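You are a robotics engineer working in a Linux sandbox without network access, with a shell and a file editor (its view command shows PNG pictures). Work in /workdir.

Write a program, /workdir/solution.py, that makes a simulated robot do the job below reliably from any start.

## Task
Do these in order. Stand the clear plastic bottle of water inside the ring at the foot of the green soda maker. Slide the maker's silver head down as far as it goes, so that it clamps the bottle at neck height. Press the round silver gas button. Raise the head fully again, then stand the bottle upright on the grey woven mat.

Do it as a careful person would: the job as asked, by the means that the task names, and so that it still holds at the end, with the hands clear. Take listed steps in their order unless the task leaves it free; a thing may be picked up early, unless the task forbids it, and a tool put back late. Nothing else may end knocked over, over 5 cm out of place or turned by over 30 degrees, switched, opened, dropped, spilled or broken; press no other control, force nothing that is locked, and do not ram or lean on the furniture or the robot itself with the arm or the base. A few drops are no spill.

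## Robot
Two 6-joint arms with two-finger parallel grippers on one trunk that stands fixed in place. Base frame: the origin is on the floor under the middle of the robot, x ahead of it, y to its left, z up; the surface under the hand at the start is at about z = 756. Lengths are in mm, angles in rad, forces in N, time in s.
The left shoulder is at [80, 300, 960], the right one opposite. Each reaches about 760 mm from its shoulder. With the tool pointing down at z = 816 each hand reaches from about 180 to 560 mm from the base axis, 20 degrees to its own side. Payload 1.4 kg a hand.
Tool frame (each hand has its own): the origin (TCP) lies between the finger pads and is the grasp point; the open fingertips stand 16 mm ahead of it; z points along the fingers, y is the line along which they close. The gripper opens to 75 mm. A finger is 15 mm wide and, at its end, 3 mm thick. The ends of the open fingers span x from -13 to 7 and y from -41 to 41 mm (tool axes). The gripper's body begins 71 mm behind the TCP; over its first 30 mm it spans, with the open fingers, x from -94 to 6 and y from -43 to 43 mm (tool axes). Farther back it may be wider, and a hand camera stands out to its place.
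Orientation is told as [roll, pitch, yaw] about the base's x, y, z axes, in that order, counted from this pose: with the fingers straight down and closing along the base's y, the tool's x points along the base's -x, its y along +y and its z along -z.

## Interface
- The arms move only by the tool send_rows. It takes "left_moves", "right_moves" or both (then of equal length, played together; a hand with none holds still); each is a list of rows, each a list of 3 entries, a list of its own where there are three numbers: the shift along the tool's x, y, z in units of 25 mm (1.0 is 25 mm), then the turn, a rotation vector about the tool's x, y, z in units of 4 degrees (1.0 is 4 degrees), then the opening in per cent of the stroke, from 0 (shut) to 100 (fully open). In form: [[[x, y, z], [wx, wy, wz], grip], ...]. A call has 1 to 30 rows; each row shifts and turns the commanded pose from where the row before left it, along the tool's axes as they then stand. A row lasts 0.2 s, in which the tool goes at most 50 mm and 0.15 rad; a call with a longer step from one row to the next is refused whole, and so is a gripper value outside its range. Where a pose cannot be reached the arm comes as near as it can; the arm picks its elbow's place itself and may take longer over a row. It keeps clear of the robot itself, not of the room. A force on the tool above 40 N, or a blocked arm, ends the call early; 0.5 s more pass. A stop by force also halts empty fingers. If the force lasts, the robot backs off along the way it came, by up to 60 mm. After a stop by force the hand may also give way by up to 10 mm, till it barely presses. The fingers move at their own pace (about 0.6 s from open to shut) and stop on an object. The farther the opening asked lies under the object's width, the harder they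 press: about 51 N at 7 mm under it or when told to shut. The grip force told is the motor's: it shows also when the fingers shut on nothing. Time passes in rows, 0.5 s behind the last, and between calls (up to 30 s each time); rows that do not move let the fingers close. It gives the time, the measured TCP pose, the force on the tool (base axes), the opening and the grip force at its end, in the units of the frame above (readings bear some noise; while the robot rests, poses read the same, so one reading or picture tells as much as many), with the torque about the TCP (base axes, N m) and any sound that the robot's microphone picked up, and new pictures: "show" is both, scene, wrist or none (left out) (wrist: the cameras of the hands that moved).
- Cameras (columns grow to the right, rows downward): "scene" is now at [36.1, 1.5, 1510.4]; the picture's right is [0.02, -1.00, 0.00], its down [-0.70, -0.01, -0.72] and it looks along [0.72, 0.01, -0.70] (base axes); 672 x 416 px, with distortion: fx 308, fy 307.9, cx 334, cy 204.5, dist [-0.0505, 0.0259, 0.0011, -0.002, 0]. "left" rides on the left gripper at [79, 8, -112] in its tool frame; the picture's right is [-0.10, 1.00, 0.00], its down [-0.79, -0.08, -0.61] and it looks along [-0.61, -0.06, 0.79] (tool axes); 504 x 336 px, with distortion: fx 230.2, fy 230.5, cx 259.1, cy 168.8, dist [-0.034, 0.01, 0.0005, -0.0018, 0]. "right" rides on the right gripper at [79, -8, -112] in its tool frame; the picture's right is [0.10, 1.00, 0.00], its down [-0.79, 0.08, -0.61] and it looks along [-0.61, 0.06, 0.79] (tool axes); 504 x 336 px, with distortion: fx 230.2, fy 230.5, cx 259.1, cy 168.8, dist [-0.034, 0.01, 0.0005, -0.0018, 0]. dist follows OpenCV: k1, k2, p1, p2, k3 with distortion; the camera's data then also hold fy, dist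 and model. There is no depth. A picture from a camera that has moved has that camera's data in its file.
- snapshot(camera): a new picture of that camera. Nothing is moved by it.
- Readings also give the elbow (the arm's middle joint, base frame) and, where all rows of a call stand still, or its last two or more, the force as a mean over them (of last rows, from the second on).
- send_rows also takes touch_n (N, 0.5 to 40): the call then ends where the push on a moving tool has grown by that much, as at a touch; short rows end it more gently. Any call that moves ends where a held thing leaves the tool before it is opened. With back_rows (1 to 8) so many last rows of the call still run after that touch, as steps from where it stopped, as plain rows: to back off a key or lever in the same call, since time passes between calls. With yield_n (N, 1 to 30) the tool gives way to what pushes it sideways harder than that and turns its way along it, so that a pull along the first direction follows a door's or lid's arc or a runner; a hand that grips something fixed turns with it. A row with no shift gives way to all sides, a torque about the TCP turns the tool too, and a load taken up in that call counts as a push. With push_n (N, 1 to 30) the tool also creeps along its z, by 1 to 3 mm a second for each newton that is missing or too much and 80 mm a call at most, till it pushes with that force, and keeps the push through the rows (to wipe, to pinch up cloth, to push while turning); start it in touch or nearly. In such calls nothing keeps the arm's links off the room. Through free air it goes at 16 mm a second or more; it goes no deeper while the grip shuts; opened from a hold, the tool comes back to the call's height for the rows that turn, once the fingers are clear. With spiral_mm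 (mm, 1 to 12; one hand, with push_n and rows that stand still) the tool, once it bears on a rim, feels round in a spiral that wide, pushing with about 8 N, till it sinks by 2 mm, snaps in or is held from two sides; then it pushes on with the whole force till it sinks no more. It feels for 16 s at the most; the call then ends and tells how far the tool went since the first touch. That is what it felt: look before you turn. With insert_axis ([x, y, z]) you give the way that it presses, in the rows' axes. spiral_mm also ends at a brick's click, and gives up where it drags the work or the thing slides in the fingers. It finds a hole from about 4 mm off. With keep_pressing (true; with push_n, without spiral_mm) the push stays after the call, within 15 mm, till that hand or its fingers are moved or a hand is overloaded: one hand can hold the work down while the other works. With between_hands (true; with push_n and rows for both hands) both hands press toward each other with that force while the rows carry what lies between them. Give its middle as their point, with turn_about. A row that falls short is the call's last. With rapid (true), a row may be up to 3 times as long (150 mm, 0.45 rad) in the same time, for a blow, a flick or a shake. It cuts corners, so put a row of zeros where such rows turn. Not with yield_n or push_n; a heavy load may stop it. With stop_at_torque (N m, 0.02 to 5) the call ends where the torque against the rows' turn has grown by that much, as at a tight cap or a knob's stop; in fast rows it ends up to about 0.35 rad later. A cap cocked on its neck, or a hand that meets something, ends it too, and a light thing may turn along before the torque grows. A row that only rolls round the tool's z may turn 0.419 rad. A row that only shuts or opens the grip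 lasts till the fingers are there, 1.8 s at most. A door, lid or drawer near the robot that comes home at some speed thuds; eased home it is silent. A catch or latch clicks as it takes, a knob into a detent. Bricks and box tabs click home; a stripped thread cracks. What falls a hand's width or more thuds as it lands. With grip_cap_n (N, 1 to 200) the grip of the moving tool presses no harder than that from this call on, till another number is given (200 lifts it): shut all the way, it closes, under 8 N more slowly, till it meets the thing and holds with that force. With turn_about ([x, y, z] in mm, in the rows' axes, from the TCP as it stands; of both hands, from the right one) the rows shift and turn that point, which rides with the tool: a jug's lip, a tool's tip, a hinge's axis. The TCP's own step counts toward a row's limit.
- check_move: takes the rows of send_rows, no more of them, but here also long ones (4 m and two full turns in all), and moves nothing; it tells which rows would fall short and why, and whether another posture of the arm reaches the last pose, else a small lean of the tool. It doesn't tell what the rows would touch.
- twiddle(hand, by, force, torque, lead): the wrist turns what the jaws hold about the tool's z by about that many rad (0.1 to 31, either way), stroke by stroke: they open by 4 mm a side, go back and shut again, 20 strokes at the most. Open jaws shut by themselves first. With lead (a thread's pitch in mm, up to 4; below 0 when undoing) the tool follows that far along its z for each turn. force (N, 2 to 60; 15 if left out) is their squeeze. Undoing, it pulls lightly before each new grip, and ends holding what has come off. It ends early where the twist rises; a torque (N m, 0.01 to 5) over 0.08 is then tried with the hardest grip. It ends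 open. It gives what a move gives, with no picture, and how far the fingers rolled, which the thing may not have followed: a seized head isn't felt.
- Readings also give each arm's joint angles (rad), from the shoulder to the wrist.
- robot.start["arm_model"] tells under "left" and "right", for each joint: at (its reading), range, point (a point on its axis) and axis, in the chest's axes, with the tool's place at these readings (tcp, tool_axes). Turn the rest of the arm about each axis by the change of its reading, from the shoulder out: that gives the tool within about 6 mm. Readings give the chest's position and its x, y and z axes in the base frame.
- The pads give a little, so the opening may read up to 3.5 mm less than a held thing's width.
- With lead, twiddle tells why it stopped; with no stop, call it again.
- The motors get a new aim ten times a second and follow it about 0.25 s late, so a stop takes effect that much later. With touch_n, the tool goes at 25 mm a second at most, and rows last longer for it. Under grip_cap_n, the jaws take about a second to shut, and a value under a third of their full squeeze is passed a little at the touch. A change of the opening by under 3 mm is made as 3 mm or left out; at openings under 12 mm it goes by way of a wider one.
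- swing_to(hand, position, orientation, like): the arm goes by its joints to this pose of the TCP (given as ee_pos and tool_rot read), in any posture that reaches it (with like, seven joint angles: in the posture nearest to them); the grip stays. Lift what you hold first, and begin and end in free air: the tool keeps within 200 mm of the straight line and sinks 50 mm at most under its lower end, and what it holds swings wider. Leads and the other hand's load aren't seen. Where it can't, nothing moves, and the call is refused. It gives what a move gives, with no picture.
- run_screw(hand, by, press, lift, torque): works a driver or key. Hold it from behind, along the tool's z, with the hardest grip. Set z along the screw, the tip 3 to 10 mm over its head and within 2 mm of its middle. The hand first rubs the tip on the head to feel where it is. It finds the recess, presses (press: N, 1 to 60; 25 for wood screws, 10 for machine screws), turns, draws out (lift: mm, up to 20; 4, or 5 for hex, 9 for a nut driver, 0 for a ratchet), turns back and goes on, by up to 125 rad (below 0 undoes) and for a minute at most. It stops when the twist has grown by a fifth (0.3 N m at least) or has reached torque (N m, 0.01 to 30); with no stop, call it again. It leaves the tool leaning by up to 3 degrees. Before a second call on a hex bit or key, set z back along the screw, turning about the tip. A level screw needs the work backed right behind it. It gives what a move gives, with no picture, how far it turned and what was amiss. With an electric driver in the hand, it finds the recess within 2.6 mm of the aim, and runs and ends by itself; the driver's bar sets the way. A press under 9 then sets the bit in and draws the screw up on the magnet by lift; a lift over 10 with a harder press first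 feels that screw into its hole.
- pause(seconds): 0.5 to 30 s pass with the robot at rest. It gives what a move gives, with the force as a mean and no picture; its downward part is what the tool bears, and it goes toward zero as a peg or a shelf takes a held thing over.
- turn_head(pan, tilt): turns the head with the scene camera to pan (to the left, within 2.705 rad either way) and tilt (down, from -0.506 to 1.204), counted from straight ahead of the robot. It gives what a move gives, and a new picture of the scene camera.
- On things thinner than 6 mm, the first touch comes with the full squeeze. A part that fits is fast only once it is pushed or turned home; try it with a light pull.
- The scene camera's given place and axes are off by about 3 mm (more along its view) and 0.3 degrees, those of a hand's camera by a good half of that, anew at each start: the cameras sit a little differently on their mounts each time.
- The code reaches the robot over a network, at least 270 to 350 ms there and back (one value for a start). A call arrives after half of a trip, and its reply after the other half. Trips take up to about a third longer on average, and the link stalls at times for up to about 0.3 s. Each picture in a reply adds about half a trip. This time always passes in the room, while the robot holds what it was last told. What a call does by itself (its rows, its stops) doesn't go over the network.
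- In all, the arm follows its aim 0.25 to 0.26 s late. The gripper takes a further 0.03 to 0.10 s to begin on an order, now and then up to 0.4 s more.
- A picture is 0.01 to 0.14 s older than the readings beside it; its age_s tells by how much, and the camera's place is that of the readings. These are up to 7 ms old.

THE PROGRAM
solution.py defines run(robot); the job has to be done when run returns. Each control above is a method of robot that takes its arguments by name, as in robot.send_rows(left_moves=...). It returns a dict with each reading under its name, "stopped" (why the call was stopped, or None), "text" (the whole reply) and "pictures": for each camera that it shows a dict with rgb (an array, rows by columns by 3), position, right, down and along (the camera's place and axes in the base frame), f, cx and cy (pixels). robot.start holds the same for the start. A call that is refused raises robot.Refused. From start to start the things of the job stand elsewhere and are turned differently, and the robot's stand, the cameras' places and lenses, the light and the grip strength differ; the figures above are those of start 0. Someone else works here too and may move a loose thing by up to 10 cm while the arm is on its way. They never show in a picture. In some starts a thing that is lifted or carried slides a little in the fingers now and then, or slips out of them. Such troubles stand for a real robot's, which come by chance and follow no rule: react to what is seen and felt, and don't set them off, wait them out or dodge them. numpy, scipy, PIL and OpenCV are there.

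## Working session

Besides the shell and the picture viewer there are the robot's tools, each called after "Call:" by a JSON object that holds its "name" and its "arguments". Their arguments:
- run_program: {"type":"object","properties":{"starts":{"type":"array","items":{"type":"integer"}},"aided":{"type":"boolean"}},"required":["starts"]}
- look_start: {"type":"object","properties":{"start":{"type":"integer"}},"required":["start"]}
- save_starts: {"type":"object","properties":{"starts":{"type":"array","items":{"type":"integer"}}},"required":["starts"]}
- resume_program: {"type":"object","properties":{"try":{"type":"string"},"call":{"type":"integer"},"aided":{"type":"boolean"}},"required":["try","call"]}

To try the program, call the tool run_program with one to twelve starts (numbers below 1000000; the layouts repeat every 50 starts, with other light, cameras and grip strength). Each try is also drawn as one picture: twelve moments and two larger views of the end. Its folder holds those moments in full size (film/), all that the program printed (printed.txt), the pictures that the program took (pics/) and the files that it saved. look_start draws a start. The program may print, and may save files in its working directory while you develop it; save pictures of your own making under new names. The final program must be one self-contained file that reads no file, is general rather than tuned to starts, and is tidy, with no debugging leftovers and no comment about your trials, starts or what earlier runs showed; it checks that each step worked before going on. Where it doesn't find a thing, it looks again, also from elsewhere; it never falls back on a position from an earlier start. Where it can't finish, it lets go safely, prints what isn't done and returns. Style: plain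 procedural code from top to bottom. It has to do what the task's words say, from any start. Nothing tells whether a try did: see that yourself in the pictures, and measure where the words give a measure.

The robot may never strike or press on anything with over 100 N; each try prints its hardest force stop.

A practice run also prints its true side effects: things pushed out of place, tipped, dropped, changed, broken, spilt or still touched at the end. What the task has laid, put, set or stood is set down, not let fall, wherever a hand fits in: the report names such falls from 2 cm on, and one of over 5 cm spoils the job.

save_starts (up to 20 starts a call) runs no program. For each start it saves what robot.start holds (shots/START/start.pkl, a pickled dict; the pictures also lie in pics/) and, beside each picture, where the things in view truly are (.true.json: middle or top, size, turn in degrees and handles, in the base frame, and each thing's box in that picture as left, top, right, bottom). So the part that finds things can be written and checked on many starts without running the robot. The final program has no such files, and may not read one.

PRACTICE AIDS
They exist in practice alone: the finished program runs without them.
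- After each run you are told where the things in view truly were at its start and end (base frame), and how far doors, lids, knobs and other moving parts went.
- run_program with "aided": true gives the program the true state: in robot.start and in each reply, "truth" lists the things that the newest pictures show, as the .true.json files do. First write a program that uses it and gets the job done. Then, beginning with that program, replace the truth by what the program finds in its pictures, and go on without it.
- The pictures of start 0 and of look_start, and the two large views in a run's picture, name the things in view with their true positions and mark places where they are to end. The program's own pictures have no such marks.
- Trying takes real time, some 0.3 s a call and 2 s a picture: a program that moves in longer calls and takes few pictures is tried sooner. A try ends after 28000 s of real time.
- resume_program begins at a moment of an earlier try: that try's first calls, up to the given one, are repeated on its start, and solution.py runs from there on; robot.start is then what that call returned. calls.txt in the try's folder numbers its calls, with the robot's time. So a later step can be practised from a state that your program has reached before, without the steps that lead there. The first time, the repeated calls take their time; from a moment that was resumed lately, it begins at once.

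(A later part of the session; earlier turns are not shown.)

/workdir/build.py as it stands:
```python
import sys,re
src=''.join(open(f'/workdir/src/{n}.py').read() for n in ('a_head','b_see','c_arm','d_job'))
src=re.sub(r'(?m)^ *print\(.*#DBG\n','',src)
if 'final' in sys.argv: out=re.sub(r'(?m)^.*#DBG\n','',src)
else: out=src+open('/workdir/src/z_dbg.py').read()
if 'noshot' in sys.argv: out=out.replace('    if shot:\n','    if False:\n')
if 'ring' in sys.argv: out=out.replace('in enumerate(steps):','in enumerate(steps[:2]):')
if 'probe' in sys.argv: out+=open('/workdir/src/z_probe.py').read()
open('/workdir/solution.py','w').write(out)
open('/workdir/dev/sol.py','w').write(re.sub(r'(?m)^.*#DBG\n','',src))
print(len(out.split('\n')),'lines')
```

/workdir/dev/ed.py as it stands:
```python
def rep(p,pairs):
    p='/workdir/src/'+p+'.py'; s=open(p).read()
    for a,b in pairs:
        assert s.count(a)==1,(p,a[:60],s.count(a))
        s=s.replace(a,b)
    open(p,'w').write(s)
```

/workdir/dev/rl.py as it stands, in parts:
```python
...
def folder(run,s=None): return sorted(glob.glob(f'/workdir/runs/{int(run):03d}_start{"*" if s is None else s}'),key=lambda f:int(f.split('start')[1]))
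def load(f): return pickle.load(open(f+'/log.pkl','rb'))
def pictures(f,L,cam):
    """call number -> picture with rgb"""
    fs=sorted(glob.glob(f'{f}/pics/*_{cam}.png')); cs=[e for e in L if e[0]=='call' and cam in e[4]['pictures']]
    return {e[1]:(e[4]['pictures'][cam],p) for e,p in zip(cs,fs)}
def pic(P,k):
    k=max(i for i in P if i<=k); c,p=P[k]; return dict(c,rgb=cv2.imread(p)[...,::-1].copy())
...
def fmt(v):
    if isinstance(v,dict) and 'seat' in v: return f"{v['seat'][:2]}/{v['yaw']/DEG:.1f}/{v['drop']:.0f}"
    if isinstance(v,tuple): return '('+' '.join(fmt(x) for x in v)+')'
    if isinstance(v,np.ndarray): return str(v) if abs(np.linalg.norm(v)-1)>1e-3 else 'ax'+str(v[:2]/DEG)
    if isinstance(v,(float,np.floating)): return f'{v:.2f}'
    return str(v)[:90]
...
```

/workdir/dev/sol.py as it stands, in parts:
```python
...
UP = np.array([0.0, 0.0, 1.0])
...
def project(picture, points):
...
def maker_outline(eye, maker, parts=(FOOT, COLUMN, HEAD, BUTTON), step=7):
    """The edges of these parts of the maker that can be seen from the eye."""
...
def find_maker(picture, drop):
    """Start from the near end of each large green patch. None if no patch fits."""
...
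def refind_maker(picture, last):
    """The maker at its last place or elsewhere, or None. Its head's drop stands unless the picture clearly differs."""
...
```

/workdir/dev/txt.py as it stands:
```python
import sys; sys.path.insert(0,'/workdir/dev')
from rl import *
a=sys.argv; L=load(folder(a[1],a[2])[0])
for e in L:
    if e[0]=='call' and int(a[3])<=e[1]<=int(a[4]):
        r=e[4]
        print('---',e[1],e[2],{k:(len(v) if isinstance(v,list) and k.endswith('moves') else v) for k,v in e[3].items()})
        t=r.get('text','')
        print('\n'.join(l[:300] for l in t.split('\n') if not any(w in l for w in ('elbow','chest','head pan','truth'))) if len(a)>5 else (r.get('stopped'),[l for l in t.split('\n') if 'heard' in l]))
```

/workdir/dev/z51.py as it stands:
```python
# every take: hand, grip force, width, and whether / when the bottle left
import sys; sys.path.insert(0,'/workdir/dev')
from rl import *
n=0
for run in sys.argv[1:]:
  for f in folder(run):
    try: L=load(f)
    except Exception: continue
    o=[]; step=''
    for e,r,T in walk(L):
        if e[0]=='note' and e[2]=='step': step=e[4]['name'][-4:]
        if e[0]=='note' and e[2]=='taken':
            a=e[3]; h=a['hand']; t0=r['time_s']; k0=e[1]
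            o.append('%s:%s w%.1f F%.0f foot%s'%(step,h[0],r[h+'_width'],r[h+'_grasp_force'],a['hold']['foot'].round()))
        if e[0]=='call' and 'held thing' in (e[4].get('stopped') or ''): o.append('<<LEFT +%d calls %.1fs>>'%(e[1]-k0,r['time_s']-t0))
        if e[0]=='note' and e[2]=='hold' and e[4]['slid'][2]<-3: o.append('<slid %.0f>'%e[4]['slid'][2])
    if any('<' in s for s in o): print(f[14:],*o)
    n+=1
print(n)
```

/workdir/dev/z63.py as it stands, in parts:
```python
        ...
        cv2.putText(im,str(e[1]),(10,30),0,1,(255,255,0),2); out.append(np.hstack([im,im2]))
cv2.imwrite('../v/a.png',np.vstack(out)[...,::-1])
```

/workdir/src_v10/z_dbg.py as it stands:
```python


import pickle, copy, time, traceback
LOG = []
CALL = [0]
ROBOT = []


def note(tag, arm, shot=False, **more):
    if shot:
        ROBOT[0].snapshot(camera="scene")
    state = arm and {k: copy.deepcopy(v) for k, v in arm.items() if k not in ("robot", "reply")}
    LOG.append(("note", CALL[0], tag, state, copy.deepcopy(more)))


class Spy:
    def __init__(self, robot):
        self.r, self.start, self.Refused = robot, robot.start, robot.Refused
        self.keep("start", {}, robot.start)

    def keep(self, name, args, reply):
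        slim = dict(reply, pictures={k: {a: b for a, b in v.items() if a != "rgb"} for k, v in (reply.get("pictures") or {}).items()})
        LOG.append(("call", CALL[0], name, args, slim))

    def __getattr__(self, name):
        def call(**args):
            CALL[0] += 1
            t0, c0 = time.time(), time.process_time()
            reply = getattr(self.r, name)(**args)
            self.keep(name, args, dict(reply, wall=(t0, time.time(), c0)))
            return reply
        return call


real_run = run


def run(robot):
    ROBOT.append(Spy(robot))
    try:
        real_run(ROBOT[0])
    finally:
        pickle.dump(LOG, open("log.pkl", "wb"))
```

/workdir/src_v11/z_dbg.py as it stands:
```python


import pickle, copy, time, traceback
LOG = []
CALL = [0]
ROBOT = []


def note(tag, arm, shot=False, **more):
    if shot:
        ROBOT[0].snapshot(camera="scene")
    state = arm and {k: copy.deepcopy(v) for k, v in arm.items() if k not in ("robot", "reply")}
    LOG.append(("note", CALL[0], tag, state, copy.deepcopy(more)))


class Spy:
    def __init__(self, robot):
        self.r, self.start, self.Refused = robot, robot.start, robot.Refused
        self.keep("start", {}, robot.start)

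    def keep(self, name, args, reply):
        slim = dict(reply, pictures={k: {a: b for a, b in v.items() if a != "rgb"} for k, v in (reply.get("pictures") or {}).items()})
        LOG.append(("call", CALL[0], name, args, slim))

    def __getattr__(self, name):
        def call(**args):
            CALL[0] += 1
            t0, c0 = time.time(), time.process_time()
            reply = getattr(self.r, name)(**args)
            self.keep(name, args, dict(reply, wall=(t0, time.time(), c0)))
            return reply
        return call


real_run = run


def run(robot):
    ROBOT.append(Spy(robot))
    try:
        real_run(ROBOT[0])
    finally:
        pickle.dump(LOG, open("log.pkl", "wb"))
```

```bash
cd /workdir/dev; for s in 510014 590044; do echo == $s; python rl.py 41 $s sight,plan,trouble,taken,hold,gate 0 75 | cut -c1-200; done; echo == 560017;  python rl.py 41 560017 sight,plan,trouble,ring,bottle,taken,hold,gate,seated 0 110 | cut -c1-230; echo == 550029; python rl.py 41 550029 play,trouble,step 0 14 | cut -c1-230; python txt.py 41 550029 0 6 | cut -c1-300
```

```text
== 510014
11 22s plan R [ 329. -577. 1302.] cost=2.43 rest=[]
14 28s sight R [ 425. -114. 1112.] sh [ -1.  -7. -13.] tn [-3.  -0.7  0.2] score=0.41 bscore=0 ok=True
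14 28s plan R [ 425. -114. 1112.] cost=3.08 rest=[]
19 37s sight R [ 351. -212.  966.] sh [  4.  -5. -14.] tn [-0.8 -1.2 -0.8] score=0.25 bscore=0.20 ok=False
21 39s sight R [ 354. -208.  968.] sh [  7.  -1. -11.] tn [-0.8 -1.4 -0.9] score=0.25 bscore=0.19 ok=False
23 42s sight R [ 354. -209.  968.] sh [  7.  -2. -12.] tn [-0.9 -1.2 -0.9] score=0.25 bscore=0.19 ok=False
23 42s trouble text=the hand's camera can't confirm where the hand is
29 54s plan L [ 327.  576. 1301.] cost=2.93 rest=[]
32 60s sight L [ 423.   73. 1131.] sh [-2. -1.  7.] tn [-2.1 -2.7 -1.2] score=0.47 bscore=0 ok=True
32 60s plan L [ 423.   73. 1131.] cost=3.03 rest=[]
37 71s sight L [ 311. -125.  959.] sh [-11.   3.  -2.] tn [-0.9 -2.1 -2.2] score=0.28 bscore=0.41 ok=True
40 75s sight L [ 367. -147.  971.] sh [-11.   2.  -1.] tn [ 0.5 -1.6 -2.1] score=0.31 bscore=0.46 ok=True
43 81s taken L [ 387. -154.  968.]
46 86s hold L [ 386. -154.  982.] slid=[1.  1.9 1.7] turned=[0.6 0.6 0. ] score=0.33
47 88s gate L [ 386. -154.  982.] gate=[480.4 118.  776.5] azimuth=-75.21
50 98s hold L [ 479.  120. 1003.] slid=[1.  1.5 3.8] turned=[-0.   0.3  0. ] score=0.31
67 124s sight L [482. 109. 994.] sh [-7.  9.  2.] tn [ 0.5 -2.3 -3.3] score=0.47 bscore=0 ok=True
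68 128s plan L [482. 109. 994.] cost=0.00 rest=[np.float64(-60.0), np.float64(12.0)]
== 590044
11 22s plan R [ 329. -576. 1300.] cost=1.91 rest=[]
14 28s sight R [ 415. -175. 1123.] sh [-7. -5.  2.] tn [-1.5 -2.1 -0.5] score=0.44 bscore=0 ok=True
14 28s plan R [ 415. -175. 1123.] cost=1.98 rest=[]
19 38s sight R [ 376. -327.  963.] sh [ -5. -10.  -2.] tn [-1.6 -2.6 -0.1] score=0.28 bscore=0.24 ok=False
21 40s sight R [ 376. -326.  964.] sh [-5. -9. -1.] tn [-1.6 -2.6 -0.2] score=0.28 bscore=0.24 ok=False
23 43s sight R [ 375. -327.  963.] sh [ -6. -10.  -2.] tn [-1.5 -2.6 -0.1] score=0.28 bscore=0.24 ok=False
23 43s trouble text=the hand's camera can't confirm where the hand is
29 56s plan R [ 326. -575. 1303.] cost=6.13 rest=[]
32 62s sight R [ 417. -173. 1124.] sh [-5. -4.  2.] tn [-1.3 -2.2 -0.4] score=0.43 bscore=0 ok=True
32 62s plan R [ 417. -173. 1124.] cost=5.83 rest=[]
37 71s sight R [ 361. -293.  961.] sh [-5. -8. -1.] tn [-2.6 -1.4 -0. ] score=0.30 bscore=0.35 ok=True
40 75s sight R [ 411. -281.  965.] sh [-4. -8.  1.] tn [-2.7 -1.   0. ] score=0.31 bscore=0.37 ok=True
44 83s taken R [ 433. -280.  968.]
47 87s hold R [ 432. -280.  982.] slid=[ 0.2 -0.8 -0.9] turned=[-0.2  0.3  0. ] score=0.33
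48 89s gate R [ 432. -280.  982.] gate=[ 433.6 -191.1  776.5] azimuth=55.59
51 97s hold R [ 431. -192. 1002.] slid=[ 0.6 -0.5 -1.3] turned=[0.4 0.1 0. ] score=0.31
75 135s sight R [ 426. -200.  989.] sh [-5. -7.  2.] tn [-1.6 -2.5 -0.2] score=0.37 bscore=0 ok=True
== 560017
11 23s bottle foot=[451.8  67.8 756.5] score=0.63
11 23s plan L [ 329.  576. 1302.] cost=6.32 rest=[]
14 28s sight L [ 285.  313. 1119.] sh [ 1. -1. -7.] tn [ 0.1  1.2 -1.3] score=0.50 bscore=0 ok=True
14 28s plan L [ 285.  313. 1119.] cost=6.72 rest=[]
17 35s bottle foot=None score=0.15
19 39s sight L [391.  71. 964.] sh [14.  0. -8.] tn [ 3.5  0.6 -0.6] score=0.42 bscore=0.59 ok=True
20 39s bottle foot=None score=0.24
22 43s sight L [425.  67. 965.] sh [ 11.  -1. -11.] tn [ 3.5 -0.3 -0.4] score=0.42 bscore=0.56 ok=True
24 48s taken L [449.  68. 964.]
27 52s hold L [449.  67. 982.] slid=[-2.5 -0.4  1. ] turned=[ 0.6 -3.7  0. ] score=0.47
28 54s gate L [449.  67. 982.] gate=[582.7 701.6 776.5] azimuth=-6.20
32 72s hold L [580. 704. 996.] slid=[-2.3 -0.1 -0.7] turned=[ 0.3 -3.7  0. ] score=0.37
35 76s ring L [ 580.  703. 1002.] maker=[718.4 734.8]/38.9/0 score=0.25 seen=[578.4 687.4 789. ] axis=ax[-1.7  1.5] held=([583.  702.9 789. ] ax[-0.  -0.2]) bscore=0.51
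35 76s trouble text=the bottle or the ring is not where it should be
47 99s bottle foot=[577.8 684.7 756.5] score=0.52
47 99s plan L [ 339.  575. 1294.] cost=16.02 rest=[]
50 105s sight L [ 282.  314. 1128.] sh [ 8. -1. -7.] tn [ 0.3  0.5 -0.5] score=0.49 bscore=0 ok=True
50 105s plan L [ 282.  314. 1128.] cost=13.36 rest=[]
53 114s bottle foot=[577.5 684.6 756.5] score=0.51
55 117s sight L [503. 703. 961.] sh [  5.  -1. -14.] tn [-2.8  0.2  0.8] score=0.44 bscore=0.39 ok=True
56 117s bottle foot=[577.4 684.9 756.5] score=0.54
58 120s sight L [552. 697. 969.] sh [  3.   4. -15.] tn [-2.6  0.7  0.9] score=0.40 bscore=0.37 ok=True
60 125s taken L [575. 686. 970.]
63 129s hold L [575. 685. 986.] slid=[-0.9 -0.6  1.9] turned=[-0.8  0.7  0. ] score=0.36
64 131s gate L [575. 685. 986.] gate=[365.9 444.4 776.5] azimuth=-9.73
67 141s hold L [ 362.  445. 1003.] slid=[ 0.7 -0.7  3.2] turned=[-0.6  1.1  0. ] score=0.40
69 144s ring L [ 363.  445. 1005.] maker=[414.3 313.2]/45.2/0 score=0.56 seen=[369.2 444.9 789.6] axis=ax[-0.  -0.3] held=([365.6 444.  789.6] ax[0.1 0.2]) bscore=0.42
72 151s ring L [ 388.  315. 1007.] maker=[414.1 313.3]/45.1/0 score=0.49 seen=[407.5 313.  793. ] axis=ax[-4.1 -0.9] held=([412.9 310.9 793. ] ax[-4.9  1.2]) bscore=0.48
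75 155s ring L [ 394.  315. 1009.] maker=[414.2 313.2]/45.0/0 score=0.48 seen=[412.6 312.6 794.7] axis=ax[-4.1 -1.2] held=([413.4 313.6 794.7] ax[-5.1  0.9]) bscore=0.47
78 160s ring L [394. 316. 993.] maker=[413.9 313.2]/45.1/0 score=0.48 seen=[410.9 315.6 779.3] axis=ax[-3.3 -1.3] held=([408.6 313.9 780.3] ax[-4.  1.]) bscore=0.42
84 169s seated foot=[410.7 315.8 776.5] axis=ax[0.2 0.3] score=0.49 maker=[414.3 313.3]/45.1/0
85 169s sight L [286. 333. 998.] sh [  4.   3. -11.] tn [-0.6 -0.7 -2.4] score=0.40 bscore=0 ok=True
86 173s plan L [287. 333. 998.] cost=0.00 rest=[np.float64(-15.0), np.float64(12.0)]
96 195s plan L [ 315.  347. 1147.] cost=0.00 rest=[np.float64(0.0), np.float64(12.0)]
106 217s plan L [ 280.  393. 1204.] cost=1.80 rest=[np.float64(-15.0), np.float64(3.0), array([ 419.,  355., 1026.])]
106 217s plan R [ 328. -576. 1303.] cost=42.72 rest=[np.float64(85.22387194425359), 24.999999999999996]
106 217s plan R [ 328. -576. 1303.] cost=0.00 rest=[np.float64(80.22387194425359), 35.0]
== 550029
0 0s step name=find the soda maker and the bottle
1 2s play R [ 366. -300. 1113.] dp [-32.7  -1.  226.1] dR [  0.5 -40.    0.2] ld0.0 F [1.2, 0.5, 4.2] w 75.1 
2 4s play R [ 447. -299. 1296.] dp [ 48.4   0.3 408.6] dR [  0.3 -89.    0.2] ld0.0 F [-0.5, -0.1, -0.6] w 75.1 stopped in row 7 (right hand): the arm w
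2 4s trouble text=stopped in row 7 (right hand): the arm was blocked; the commanded pose is now the measured
2 4s step name=find the soda maker and the bottle
3 6s play R [ 447. -300. 1299.] dp [ 0.3 -0.7  2.9] dR [ 0.4 -0.4  0.2] ld0.0 F [-1.7, -0.2, -4.4] w 75.1 
5 9s play L [ 373.  303. 1106.] dp [-24.6   2.5 221.8] dR [ -0.1 -40.1   0.3] ld0.0 F [3.7, -1.1, 4.8] w 75.1 
6 11s play L [ 448.  305. 1298.] dp [ 50.6   4.6 413.4] dR [ -0.4 -89.8   0.2] ld0.0 F [3.0, 2.3, 3.4] w 75.1 
10 19s step name=stand the bottle in the ring
13 28s play R [ 475. -213. 1125.] dp [ 1.7 -1.9  3.9] dR [ 0.8 -0.3 -0. ] ld0.0 F [-3.4, 0.6, -0.3] w 75.1 
14 29s play R [ 474. -213. 1125.] dp [ 1.5 -1.4  3.8] dR [ 0.5 -0.2 -0. ] ld0.0 F [-1.8, 0.1, 0.9] w 75.1 
--- 0 start {}
(None, [])
--- 1 send_rows {'right_moves': 5, 'show': 'none'}
(None, [])
--- 2 send_rows {'right_moves': 7, 'show': 'none'}
('stopped in row 7 (right hand): the arm was blocked; the commanded pose is now the measured one', [])
--- 3 send_rows {'right_moves': 1, 'show': 'none'}
(None, [])
--- 4 swing_to {'hand': 'right', 'position': [327.77349025149823, -575.9128739745975, 1303.5934401624459], 'orientation': [-3.141592653589791, -1.55, 2.341592653589791]}
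(None, [])
--- 5 send_rows {'left_moves': 5, 'show': 'none'}
(None, [])
--- 6 send_rows {'left_moves': 7, 'show': 'none'}
(None, [])
```

```bash
cd /workdir/dev; python rl.py 41 580018 sight,plan,trouble,bottle,taken,hold,spot,down,step,mat 100 180 | cut -c1-200; cd ..; python dev/z51.py 41
```

```text
106 219s step name=stand the bottle on the mat
112 233s bottle foot=[565.3 -60.4 776.5] score=0.48
112 233s plan L [ 313.  584. 1318.] cost=2.11 rest=[]
115 241s bottle foot=[565.4 -60.4 776.5] score=0.48
117 244s sight L [541.  50. 987.] sh [-17.  10.  14.] tn [-0.3 -4.5 -1.6] score=0.50 bscore=0 ok=True
118 244s bottle foot=[565.  -60.1 776.5] score=0.49
120 248s sight L [562. -37. 991.] sh [-14.   9.  15.] tn [-1.2 -5.5 -3. ] score=0.41 bscore=0.55 ok=True
122 253s taken L [565. -58. 988.]
123 255s trouble text=the bottle has left the fingers
131 270s step name=stand the bottle on the mat
135 278s bottle foot=[563.8 -60.2 776.5] score=0.43
135 278s plan L [ 313.  585. 1317.] cost=2.53 rest=[]
138 285s sight L [ 477.   20. 1130.] sh [-10.   0.  20.] tn [-3.3 -5.2  0.3] score=0.49 bscore=0 ok=True
138 285s plan L [ 477.   20. 1130.] cost=2.14 rest=[]
141 291s bottle foot=[563.6 -60.3 776.5] score=0.44
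143 294s sight L [538.  61. 981.] sh [-15.  10.  13.] tn [-0.6 -4.7 -1.7] score=0.50 bscore=0 ok=True
144 294s bottle foot=[563.6 -60.2 776.5] score=0.44
146 298s sight L [559. -36. 992.] sh [-14.   9.  15.] tn [-1.3 -5.6 -3.1] score=0.41 bscore=0.55 ok=True
149 304s taken L [564. -58. 988.]
153 311s hold L [ 558.  -39. 1006.] slid=[-0.5  0.8  2.1] turned=[0.1 0.1 0. ] score=0.51
157 320s hold L [537.  80. 988.] slid=[-0.8  1.2  0.7] turned=[0.9 0.2 0. ] score=0.44
157 320s spot L [537.  80. 988.] spot=[540.  256.  759.5] azimuth=-35.24
159 325s hold L [537. 257. 984.] slid=[-1.  0.  1.] turned=[-1.8 -0.6  0. ] score=0.41
162 332s down L [534. 257. 965.]
170 346s bottle foot=[530.6 262.4 756.5] score=0.20
171 349s mat foot=[530.6 262.4 756.5] woven=1.00
041_start540014 ring:r w43.7 F56 foot[210.  -0.   9.] <slid -3>  mat:l w43.3 F56 foot[212.  -0. -12.]
041_start580018 ring:r w43.7 F49 foot[211.  -0.  -4.] <slid -4>  mat:l w42.9 F50 foot[212.   0. -13.] <<LEFT +1 calls 2.2s>>  mat:l w42.9 F50 foot[212.  -0. -12.]
12
```

```bash
cd /workdir/dev; python rl.py 41 560017 maker,play,trouble,gate 20 47 | cut -c1-200; cat > z67.py <<'E'
from rl import *
f=folder(sys.argv[1],sys.argv[2])[0]; L=load(f); ks=list(map(int,sys.argv[3:])); out=[]
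P=pictures(f,L,'scene'); M={e[1]:e[4]['maker'] for e in L if e[0]=='note' and e[2] in('maker','ring')}
for k in ks:
    p=pic(P,k); im=cv2.resize(p['rgb'],None,fx=1.3,fy=1.3,interpolation=cv2.INTER_CUBIC)
    if k in M:
        for q in sol.project(p,sol.maker_outline(p['position'],M[k])[:,:3]): cv2.circle(im,(int(q[0]*1.3),int(q[1]*1.3)),1,(0,255,0),-1)
    cv2.putText(im,str(k),(10,30),0,1,(255,255,0),2); out.append(im)
if len(out)%2: out.append(out[0]*0)
cv2.imwrite('../v/a.png',np.vstack([np.hstack(out[i:i+2]) for i in range(0,len(out),2)])[...,::-1])
E
python z67.py 41 560017 10 28 35 46; cp ../v/a.png ../v/b.png
```

```text
21 43s play L [428.  68. 968.] dp [1.4 0.4 0.5] dR [-0.2  0.1  0.1] ld0.0 F [-2.5, 3.0, 1.3] w 74.9 
23 46s play L [448.  68. 967.] dp [-0.4  0.3 -0.4] dR [ 0.1 -0.1  0.2] ld0.0 F [-3.2, 1.7, 0.5] w 74.9 
24 48s play L [449.  68. 964.] dp [-0.2 -0.  -3. ] dR [-0.1  0.5  0.6] ld0.0 F [-2.4, 1.7, 1.6] w 43.7 
25 51s play L [448.  67. 981.] dp [ 0.  -0.4 -3. ] dR [0.2 0.4 0.6] ld6.2 F [0.5, -2.3, -6.7] w 43.7 
26 52s play L [449.  67. 982.] dp [ 0.7 -0.3 -2. ] dR [0.1 0.2 0.3] ld6.2 F [0.0, 0.5, -4.5] w 43.7 
28 54s maker maker=[718.6 735. ]/38.8/0 score=0.31 drop=0.73
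28 54s gate L [449.  67. 982.] gate=[582.7 701.6 776.5] azimuth=-6.20
29 64s play L [408. 506. 985.] dp [-171.  -195.5    1.2] dR [-3.2 -0.3  0.9] ld6.2 F [-1.8, -3.9, -4.7] w 43.7 
30 70s play L [579. 703. 989.] dp [-0.2  1.5  5.4] dR [-0.5 -0.3  0.9] ld6.2 F [-3.1, -4.4, -5.4] w 43.7 
31 72s play L [580. 704. 996.] dp [ 0.8  2.4 -7.7] dR [-0.6  0.4 -0.2] ld6.2 F [2.2, 4.0, -6.3] w 43.7 
33 74s play L [580. 704. 996.] dp [ 0.9  2.2 -8. ] dR [-0.4  0.4 -0.3] ld6.2 F [-3.9, -3.7, -7.9] w 43.7 
34 76s play L [ 580.  703. 1002.] dp [ 0.2  0.7 -1.5] dR [-0.  -0.   0.2] ld6.2 F [2.2, 3.0, -5.7] w 43.7 
35 76s trouble text=the bottle or the ring is not where it should be
36 80s play L [579. 704. 981.] dp [-0.6  0.4 11.5] dR [ 0.2 -0.5  1. ] ld6.2 F [0.3, 1.2, -3.5] w 43.7 
37 82s play L [578. 703. 969.] dp [-1.8 -0.   2. ] dR [ 0.1  0.1 -0.1] ld0.0 F [-3.5, -5.4, 2.1] w 43.7 
38 83s play L [578. 704. 970.] dp [-1.9  0.4  2.8] dR [-0.   0.1  0.1] ld0.0 F [-2.5, -3.8, -0.5] w 43.7 
39 85s play L [578. 703. 970.] dp [-0.1 -0.5  0.8] dR [0.2 0.  0.1] ld0.0 F [0.3, 0.6, -0.2] w 74.6 
40 87s play L [539. 708. 965.] dp [ 0.9  0.7 -3.8] dR [-0.1  0.4 -0.6] ld0.0 F [4.7, 6.0, -1.9] w 74.6 
42 89s play L [539. 709. 966.] dp [ 1.1  1.1 -2.7] dR [-0.1  0.1 -0. ] ld0.0 F [1.4, 3.7, -0.4] w 74.6 
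43 91s play L [ 540.  709. 1109.] dp [ 2.1  1.1 -5.8] dR [-0.2  0.2 -0.3] ld0.0 F [-1.8, -2.9, -2.4] w 74.6 
44 93s play L [ 293.  613. 1298.] dp [-245.4  -94.7  183.1] dR [-60.6  -3.7   4.3] ld0.0 F [1.4, 0.2, 2.8] w 74.6 
46 96s maker maker=[414.2 312.8]/45.4/0 score=0.19 drop=0.40
```

View /workdir/v/b.png

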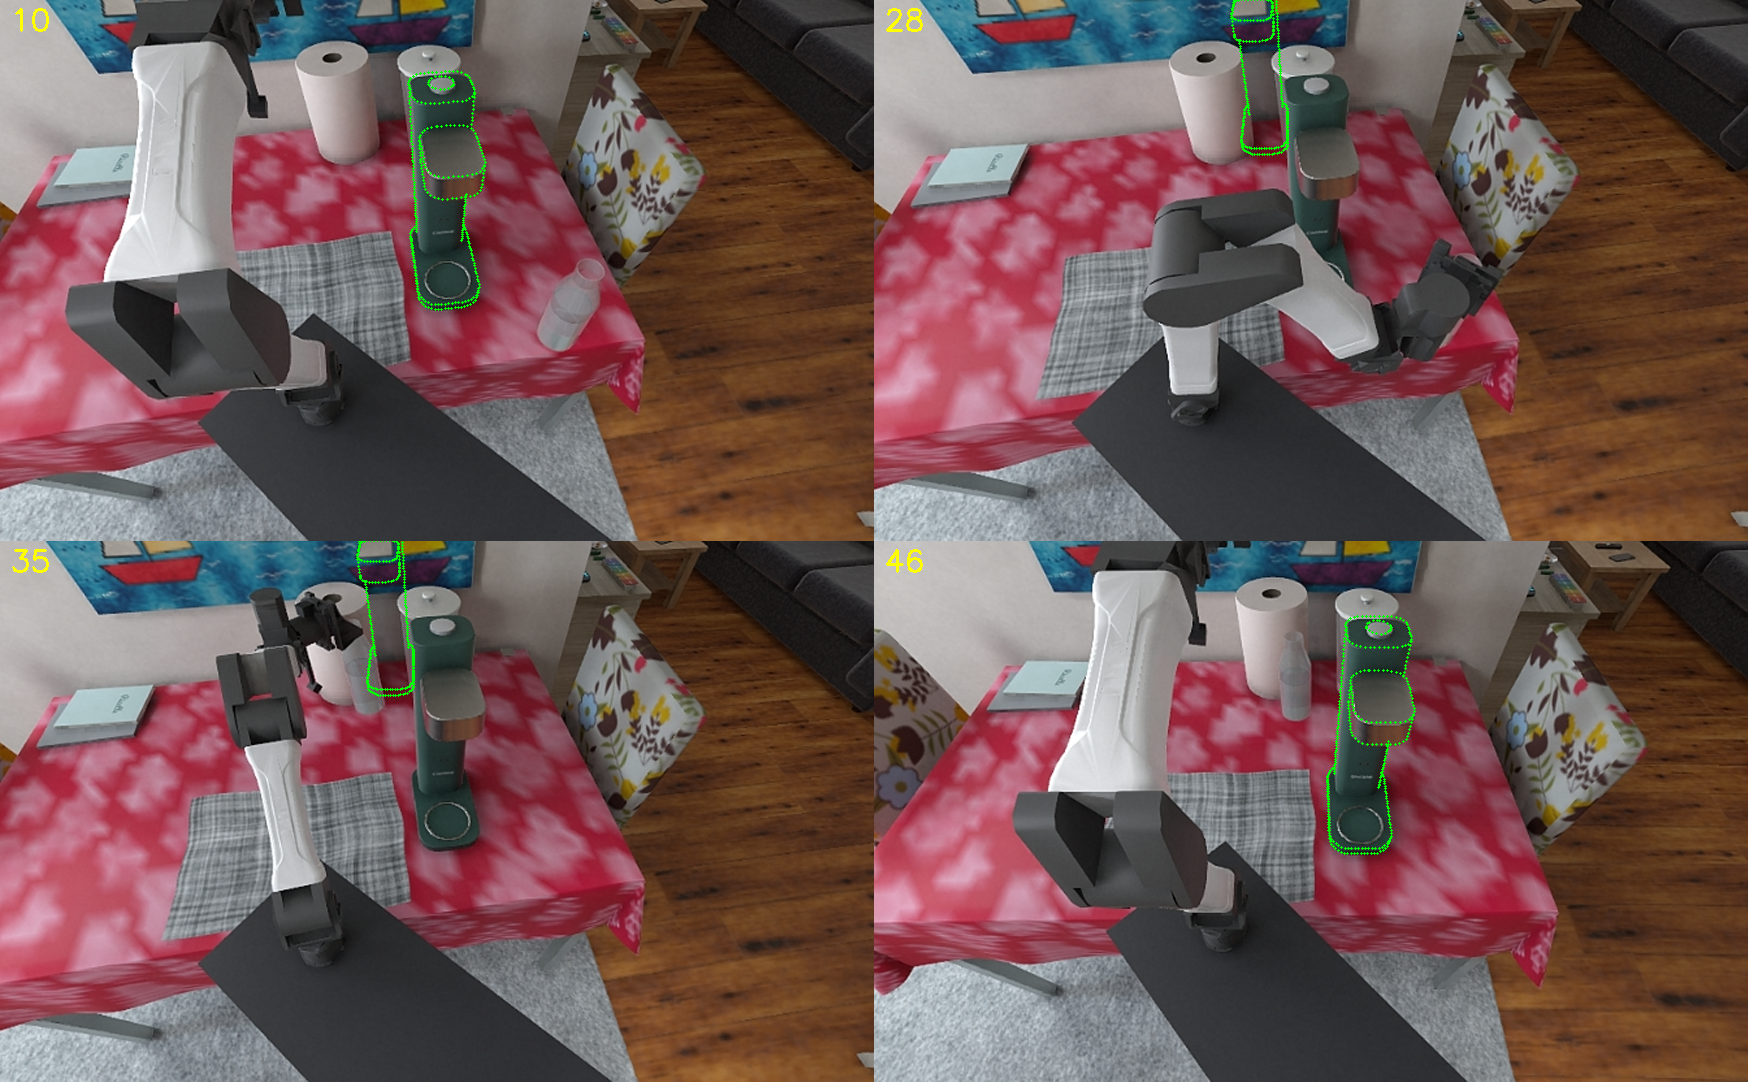

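View /workdir/runs/041_start560017/film.png

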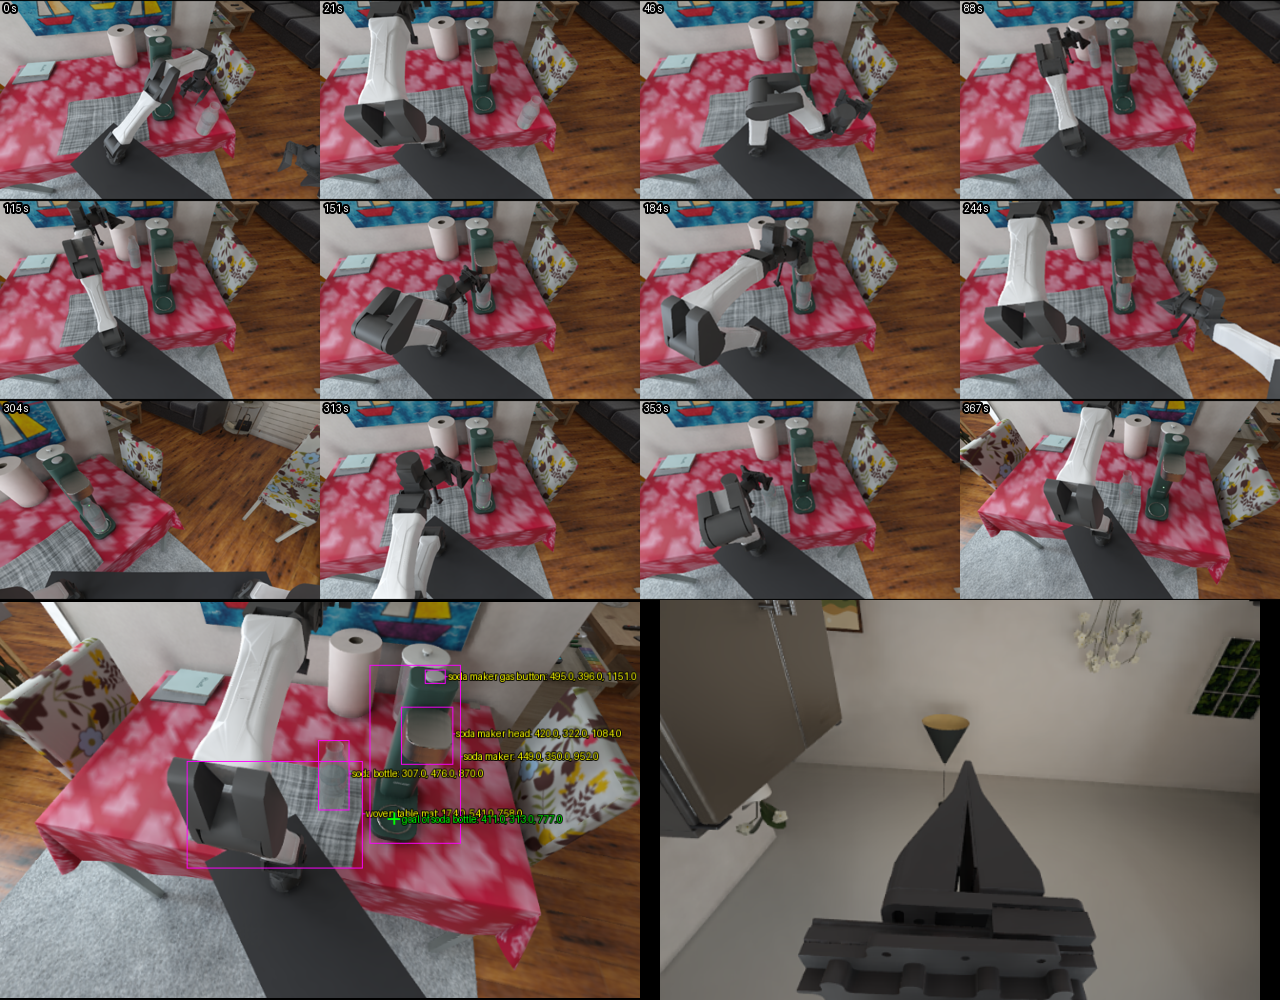

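```bash
cd /workdir/dev; cat > z68.py <<'E'
import os
from rl import *
def scored(picture,drop):
    got=[]; real=sol.fit_maker
    def spy(*a,**k):
        r=real(*a,**k); got.append(r); return r
    sol.fit_maker=spy
    try: sol.find_maker(picture,drop)
    finally: sol.fit_maker=real
    return got[-1] if got else (None,0)
S=[];low=[];first=[]
for run in range(26,60):
    for f in folder(run):
        if not os.path.exists(f+'/log.pkl'): continue
        L=load(f); last=None; rise=0; n=0
        for e in L:
            if e[0]!='note': continue
            _,k,tag,a,m=e
            if tag=='eye': rise=-m['shift'][2]; ke=k
            if tag=='maker':
                S.append(m['score'])
                if m['score']<0.39 or (n==0 and run>=33): (low if n else first).append((f,k,m,last,rise))
                n+=1
            if tag in('maker','ring','seated'): last=m['maker']
np.set_printoptions(precision=2)
print(len(S),np.percentile(S,[0,.5,1,2,5,10,25,50]))
F=[]
for kind,X in (('low',low),('first',first)):
  for f,k,m,last,rise in X:
    p=pic(pictures(f,load(f),'scene'),k); p['position']=p['position']+UP*rise
    mk,sc=scored(p,m['maker']['drop'])
    if kind=='first': F.append(sc); continue
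    print(f.split('/')[-1],k,'%.2f'%m['score'],fmt(last),'->',fmt(m['maker']),'| find',mk and fmt(mk),'%.2f'%sc)
print(np.percentile(F,[0,2,5,10,50]))
E
time python z68.py
```

```text
1046 [0.08 0.3  0.36 0.42 0.44 0.48 0.52 0.55]
027_start117 53 0.30 [417.91 315.65]/45.3/0 -> [417.66 315.64]/45.3/0 | find [463.01 335.77]/49.8/0 0.14
027_start117 145 0.37 [417.61 315.65]/45.2/0 -> [417.53 315.61]/45.3/0 | find [550.   454.33]/71.2/0 0.13
027_start167 30 0.37 [416.54 322.07]/45.8/0 -> [421.   326.58]/46.1/0 | find [420.4 326.8]/45.8/0 0.36
027_start167 127 0.22 [416.07 321.65]/45.9/0 -> [570.8  484.23]/35.1/58 | find [571.   484.39]/35.1/58 0.26
027_start167 139 0.08 [570.8  484.23]/35.1/58 -> [516.33 253.09]/71.7/0 | find [505.14 257.92]/65.7/0 0.24
027_start267 31 0.36 [416.63 313.63]/45.6/0 -> [415.59 315.91]/45.8/0 | find [415.26 315.75]/45.7/0 0.37
027_start267 50 0.26 [414.89 315.85]/45.6/0 -> [386.74 331.5 ]/35.1/0 | find [386.77 331.49]/35.1/0 0.34
027_start267 59 0.38 [386.74 331.5 ]/35.1/0 -> [386.93 330.89]/35.2/0 | find [387.27 331.23]/35.2/0 0.32
027_start267 68 0.39 [386.93 330.89]/35.2/0 -> [387.21 331.13]/35.2/0 | find [387.9  331.64]/35.2/0 0.33
027_start267 77 0.39 [387.21 331.13]/35.2/0 -> [386.86 331.18]/35.1/0 | find [387.31 331.56]/35.1/0 0.32
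028_start317 29 0.29 [412.5  314.82]/45.3/0 -> [411.2  309.22]/45.3/0 | find [411.13 309.19]/45.3/0 0.32
028_start367 29 0.31 [413.55 308.71]/45.1/0 -> [409.82 304.95]/44.8/0 | find [409.82 304.95]/44.8/0 0.31
028_start417 29 0.38 [411.86 310.68]/45.2/0 -> [411.89 313.3 ]/45.3/0 | find [411.9  313.29]/45.3/0 0.37
028_start467 33 0.36 [413.95 316.45]/45.2/0 -> [414.48 314.16]/45.4/0 | find [414.47 314.17]/45.4/0 0.37
030_start517 30 0.38 [409.38 311.45]/45.1/0 -> [409.42 312.69]/45.3/0 | find [409.56 312.72]/45.4/0 0.38
033_start567 31 0.37 [416.44 316.94]/45.3/0 -> [419.34 316.4 ]/45.4/0 | find [419.09 316.06]/45.5/0 0.38
036_start104467 28 0.37 [413.83 316.39]/45.8/0 -> [414.05 315.66]/45.7/0 | find [414.05 315.66]/45.7/0 0.38
038_start567 28 0.31 [416.13 316.77]/45.2/0 -> [418.82 315.95]/45.4/0 | find [418.81 315.95]/45.4/0 0.34
040_start450017 28 0.34 [412.67 315.58]/45.7/0 -> [413.28 314.19]/45.7/0 | find [413.28 314.19]/45.7/0 0.36
041_start560017 28 0.31 [413.91 313.31]/45.0/0 -> [718.62 734.97]/38.8/0 | find [718.62 734.97]/38.8/0 0.26
041_start560017 46 0.19 [718.41 734.84]/38.9/0 -> [414.16 312.84]/45.4/0 | find [414.21 312.9 ]/45.3/0 0.56
[0.44 0.47 0.47 0.48 0.53]
real	1m12.145s
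user	2m2.763s
sys	0m10.049s
```

```bash
cd /workdir; cp -r src src_v12; cd dev; cat > e6.py <<'E'
from ed import rep
rep('b_see',[
('''def find_maker(picture, drop):
    """Start from the near end of each large green patch. None if no patch fits."""
''','''def find_maker(picture, drop, near=None):
    """Start from the near end of each large green patch. None if no patch fits.
    Close to a place where the maker is expected, a weaker fit will do."""
'''),
('''    return maker if score > 0.25 else None
''','''    expected = near is not None and np.linalg.norm(maker["seat"] - near) < 130
    return maker if score > (0.3 if expected else 0.36) else None
'''),
])
rep('d_job',[
('''    """The maker at its last place or elsewhere, or None. Its head's drop stands unless the picture clearly differs."""
''','''    """The maker at its last place, where an arm may hide part of it, or elsewhere, or None.
    Its head's drop stands unless the picture clearly differs."""
'''),
('''    maker = maker if score > 0.35 else find_maker(picture, last["drop"])
''','''    if score < 0.35:
        maker = find_maker(picture, last["drop"], last["seat"]) or (dict(last) if score > 0.25 else None)
'''),
])
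E
python e6.py; cd ..; python build.py noshot; awk 'length>120' dev/sol.py; cd dev; cat > z69.py <<'E'
import os
from rl import *
for run in range(26,60):
    for f in folder(run):
        if not os.path.exists(f+'/log.pkl'): continue
        L=load(f); last=None; rise=0
        for e in L:
            if e[0]!='note': continue
            _,k,tag,a,m=e
            if tag=='eye': rise=-m['shift'][2]
            if tag=='maker' and m['score']<0.37 and last:
                p=pic(pictures(f,L,'scene'),k); p['position']=p['position']+UP*rise
                print(f.split('/')[-1],k,'%.2f'%m['score'],fmt(last),'was',fmt(m['maker']),'now',[(r:=sol.refind_maker(p,last)) and fmt(r) for _ in range(3)])
            if tag in('maker','ring','seated'): last=m['maker']
E
python z69.py
```

```text
1330 lines
027_start117 53 0.30 [417.9 315.7]/45.3/0 was [417.7 315.6]/45.3/0 now ['[417.7 315.7]/45.3/0', '[417.7 315.7]/45.3/0', '[417.7 315.7]/45.3/0']
027_start117 145 0.37 [417.6 315.6]/45.2/0 was [417.5 315.6]/45.3/0 now ['[417.5 315.6]/45.3/0', '[417.5 315.6]/45.3/0', '[417.5 315.6]/45.3/0']
027_start167 30 0.37 [416.5 322.1]/45.8/0 was [421.  326.6]/46.1/0 now ['[420.9 326.4]/46.1/0', '[421.  326.5]/46.1/0', '[421.  326.5]/46.1/0']
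027_start167 127 0.22 [416.1 321.7]/45.9/0 was [570.8 484.2]/35.1/58 now [None, None, None]
027_start167 139 0.08 [570.8 484.2]/35.1/58 was [516.3 253.1]/71.7/0 now [None, None, None]
027_start267 31 0.36 [416.6 313.6]/45.6/0 was [415.6 315.9]/45.8/0 now ['[415.6 315.9]/45.8/0', '[415.7 316. ]/45.8/0', '[415.5 315.8]/45.8/0']
027_start267 50 0.26 [414.9 315.9]/45.6/0 was [386.7 331.5]/35.1/0 now ['[386.8 331.5]/35.1/0', '[386.8 331.5]/35.1/0', '[386.8 331.5]/35.1/0']
028_start317 29 0.29 [412.5 314.8]/45.3/0 was [411.2 309.2]/45.3/0 now ['[412.5 310.8]/45.3/0', '[411.1 309.2]/45.3/0', '[411.1 309.2]/45.3/0']
028_start367 29 0.31 [413.5 308.7]/45.1/0 was [409.8 305. ]/44.8/0 now ['[409.8 305. ]/44.8/0', '[409.8 305. ]/44.8/0', '[409.8 305. ]/44.8/0']
028_start467 33 0.36 [413.9 316.4]/45.2/0 was [414.5 314.2]/45.4/0 now ['[414.5 314.2]/45.4/0', '[414.4 314.1]/45.4/0', '[414.5 314.2]/45.4/0']
033_start567 31 0.37 [416.4 316.9]/45.3/0 was [419.3 316.4]/45.4/0 now ['[419.4 316.5]/45.4/0', '[419.4 316.5]/45.4/0', '[419.3 316.4]/45.4/0']
038_start567 28 0.31 [416.1 316.8]/45.2/0 was [418.8 315.9]/45.4/0 now ['[418.8 315.9]/45.4/0', '[418.8 316. ]/45.4/0', '[418.8 315.9]/45.4/0']
040_start450017 28 0.34 [412.7 315.6]/45.7/0 was [413.3 314.2]/45.7/0 now ['[413.3 314.3]/45.7/0', '[413.3 314.2]/45.7/0', '[413.3 314.2]/45.7/0']
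041_start560017 28 0.31 [413.9 313.3]/45.0/0 was [718.6 735. ]/38.8/0 now ['[414.4 313.4]/45.0/0', '[414.4 313.4]/45.0/0', '[414.4 313.5]/45.0/0']
041_start560017 46 0.19 [718.4 734.8]/38.9/0 was [414.2 312.8]/45.4/0 now ['[414.2 312.8]/45.4/0', '[414.2 312.9]/45.3/0', '[414.2 312.8]/45.4/0']
```

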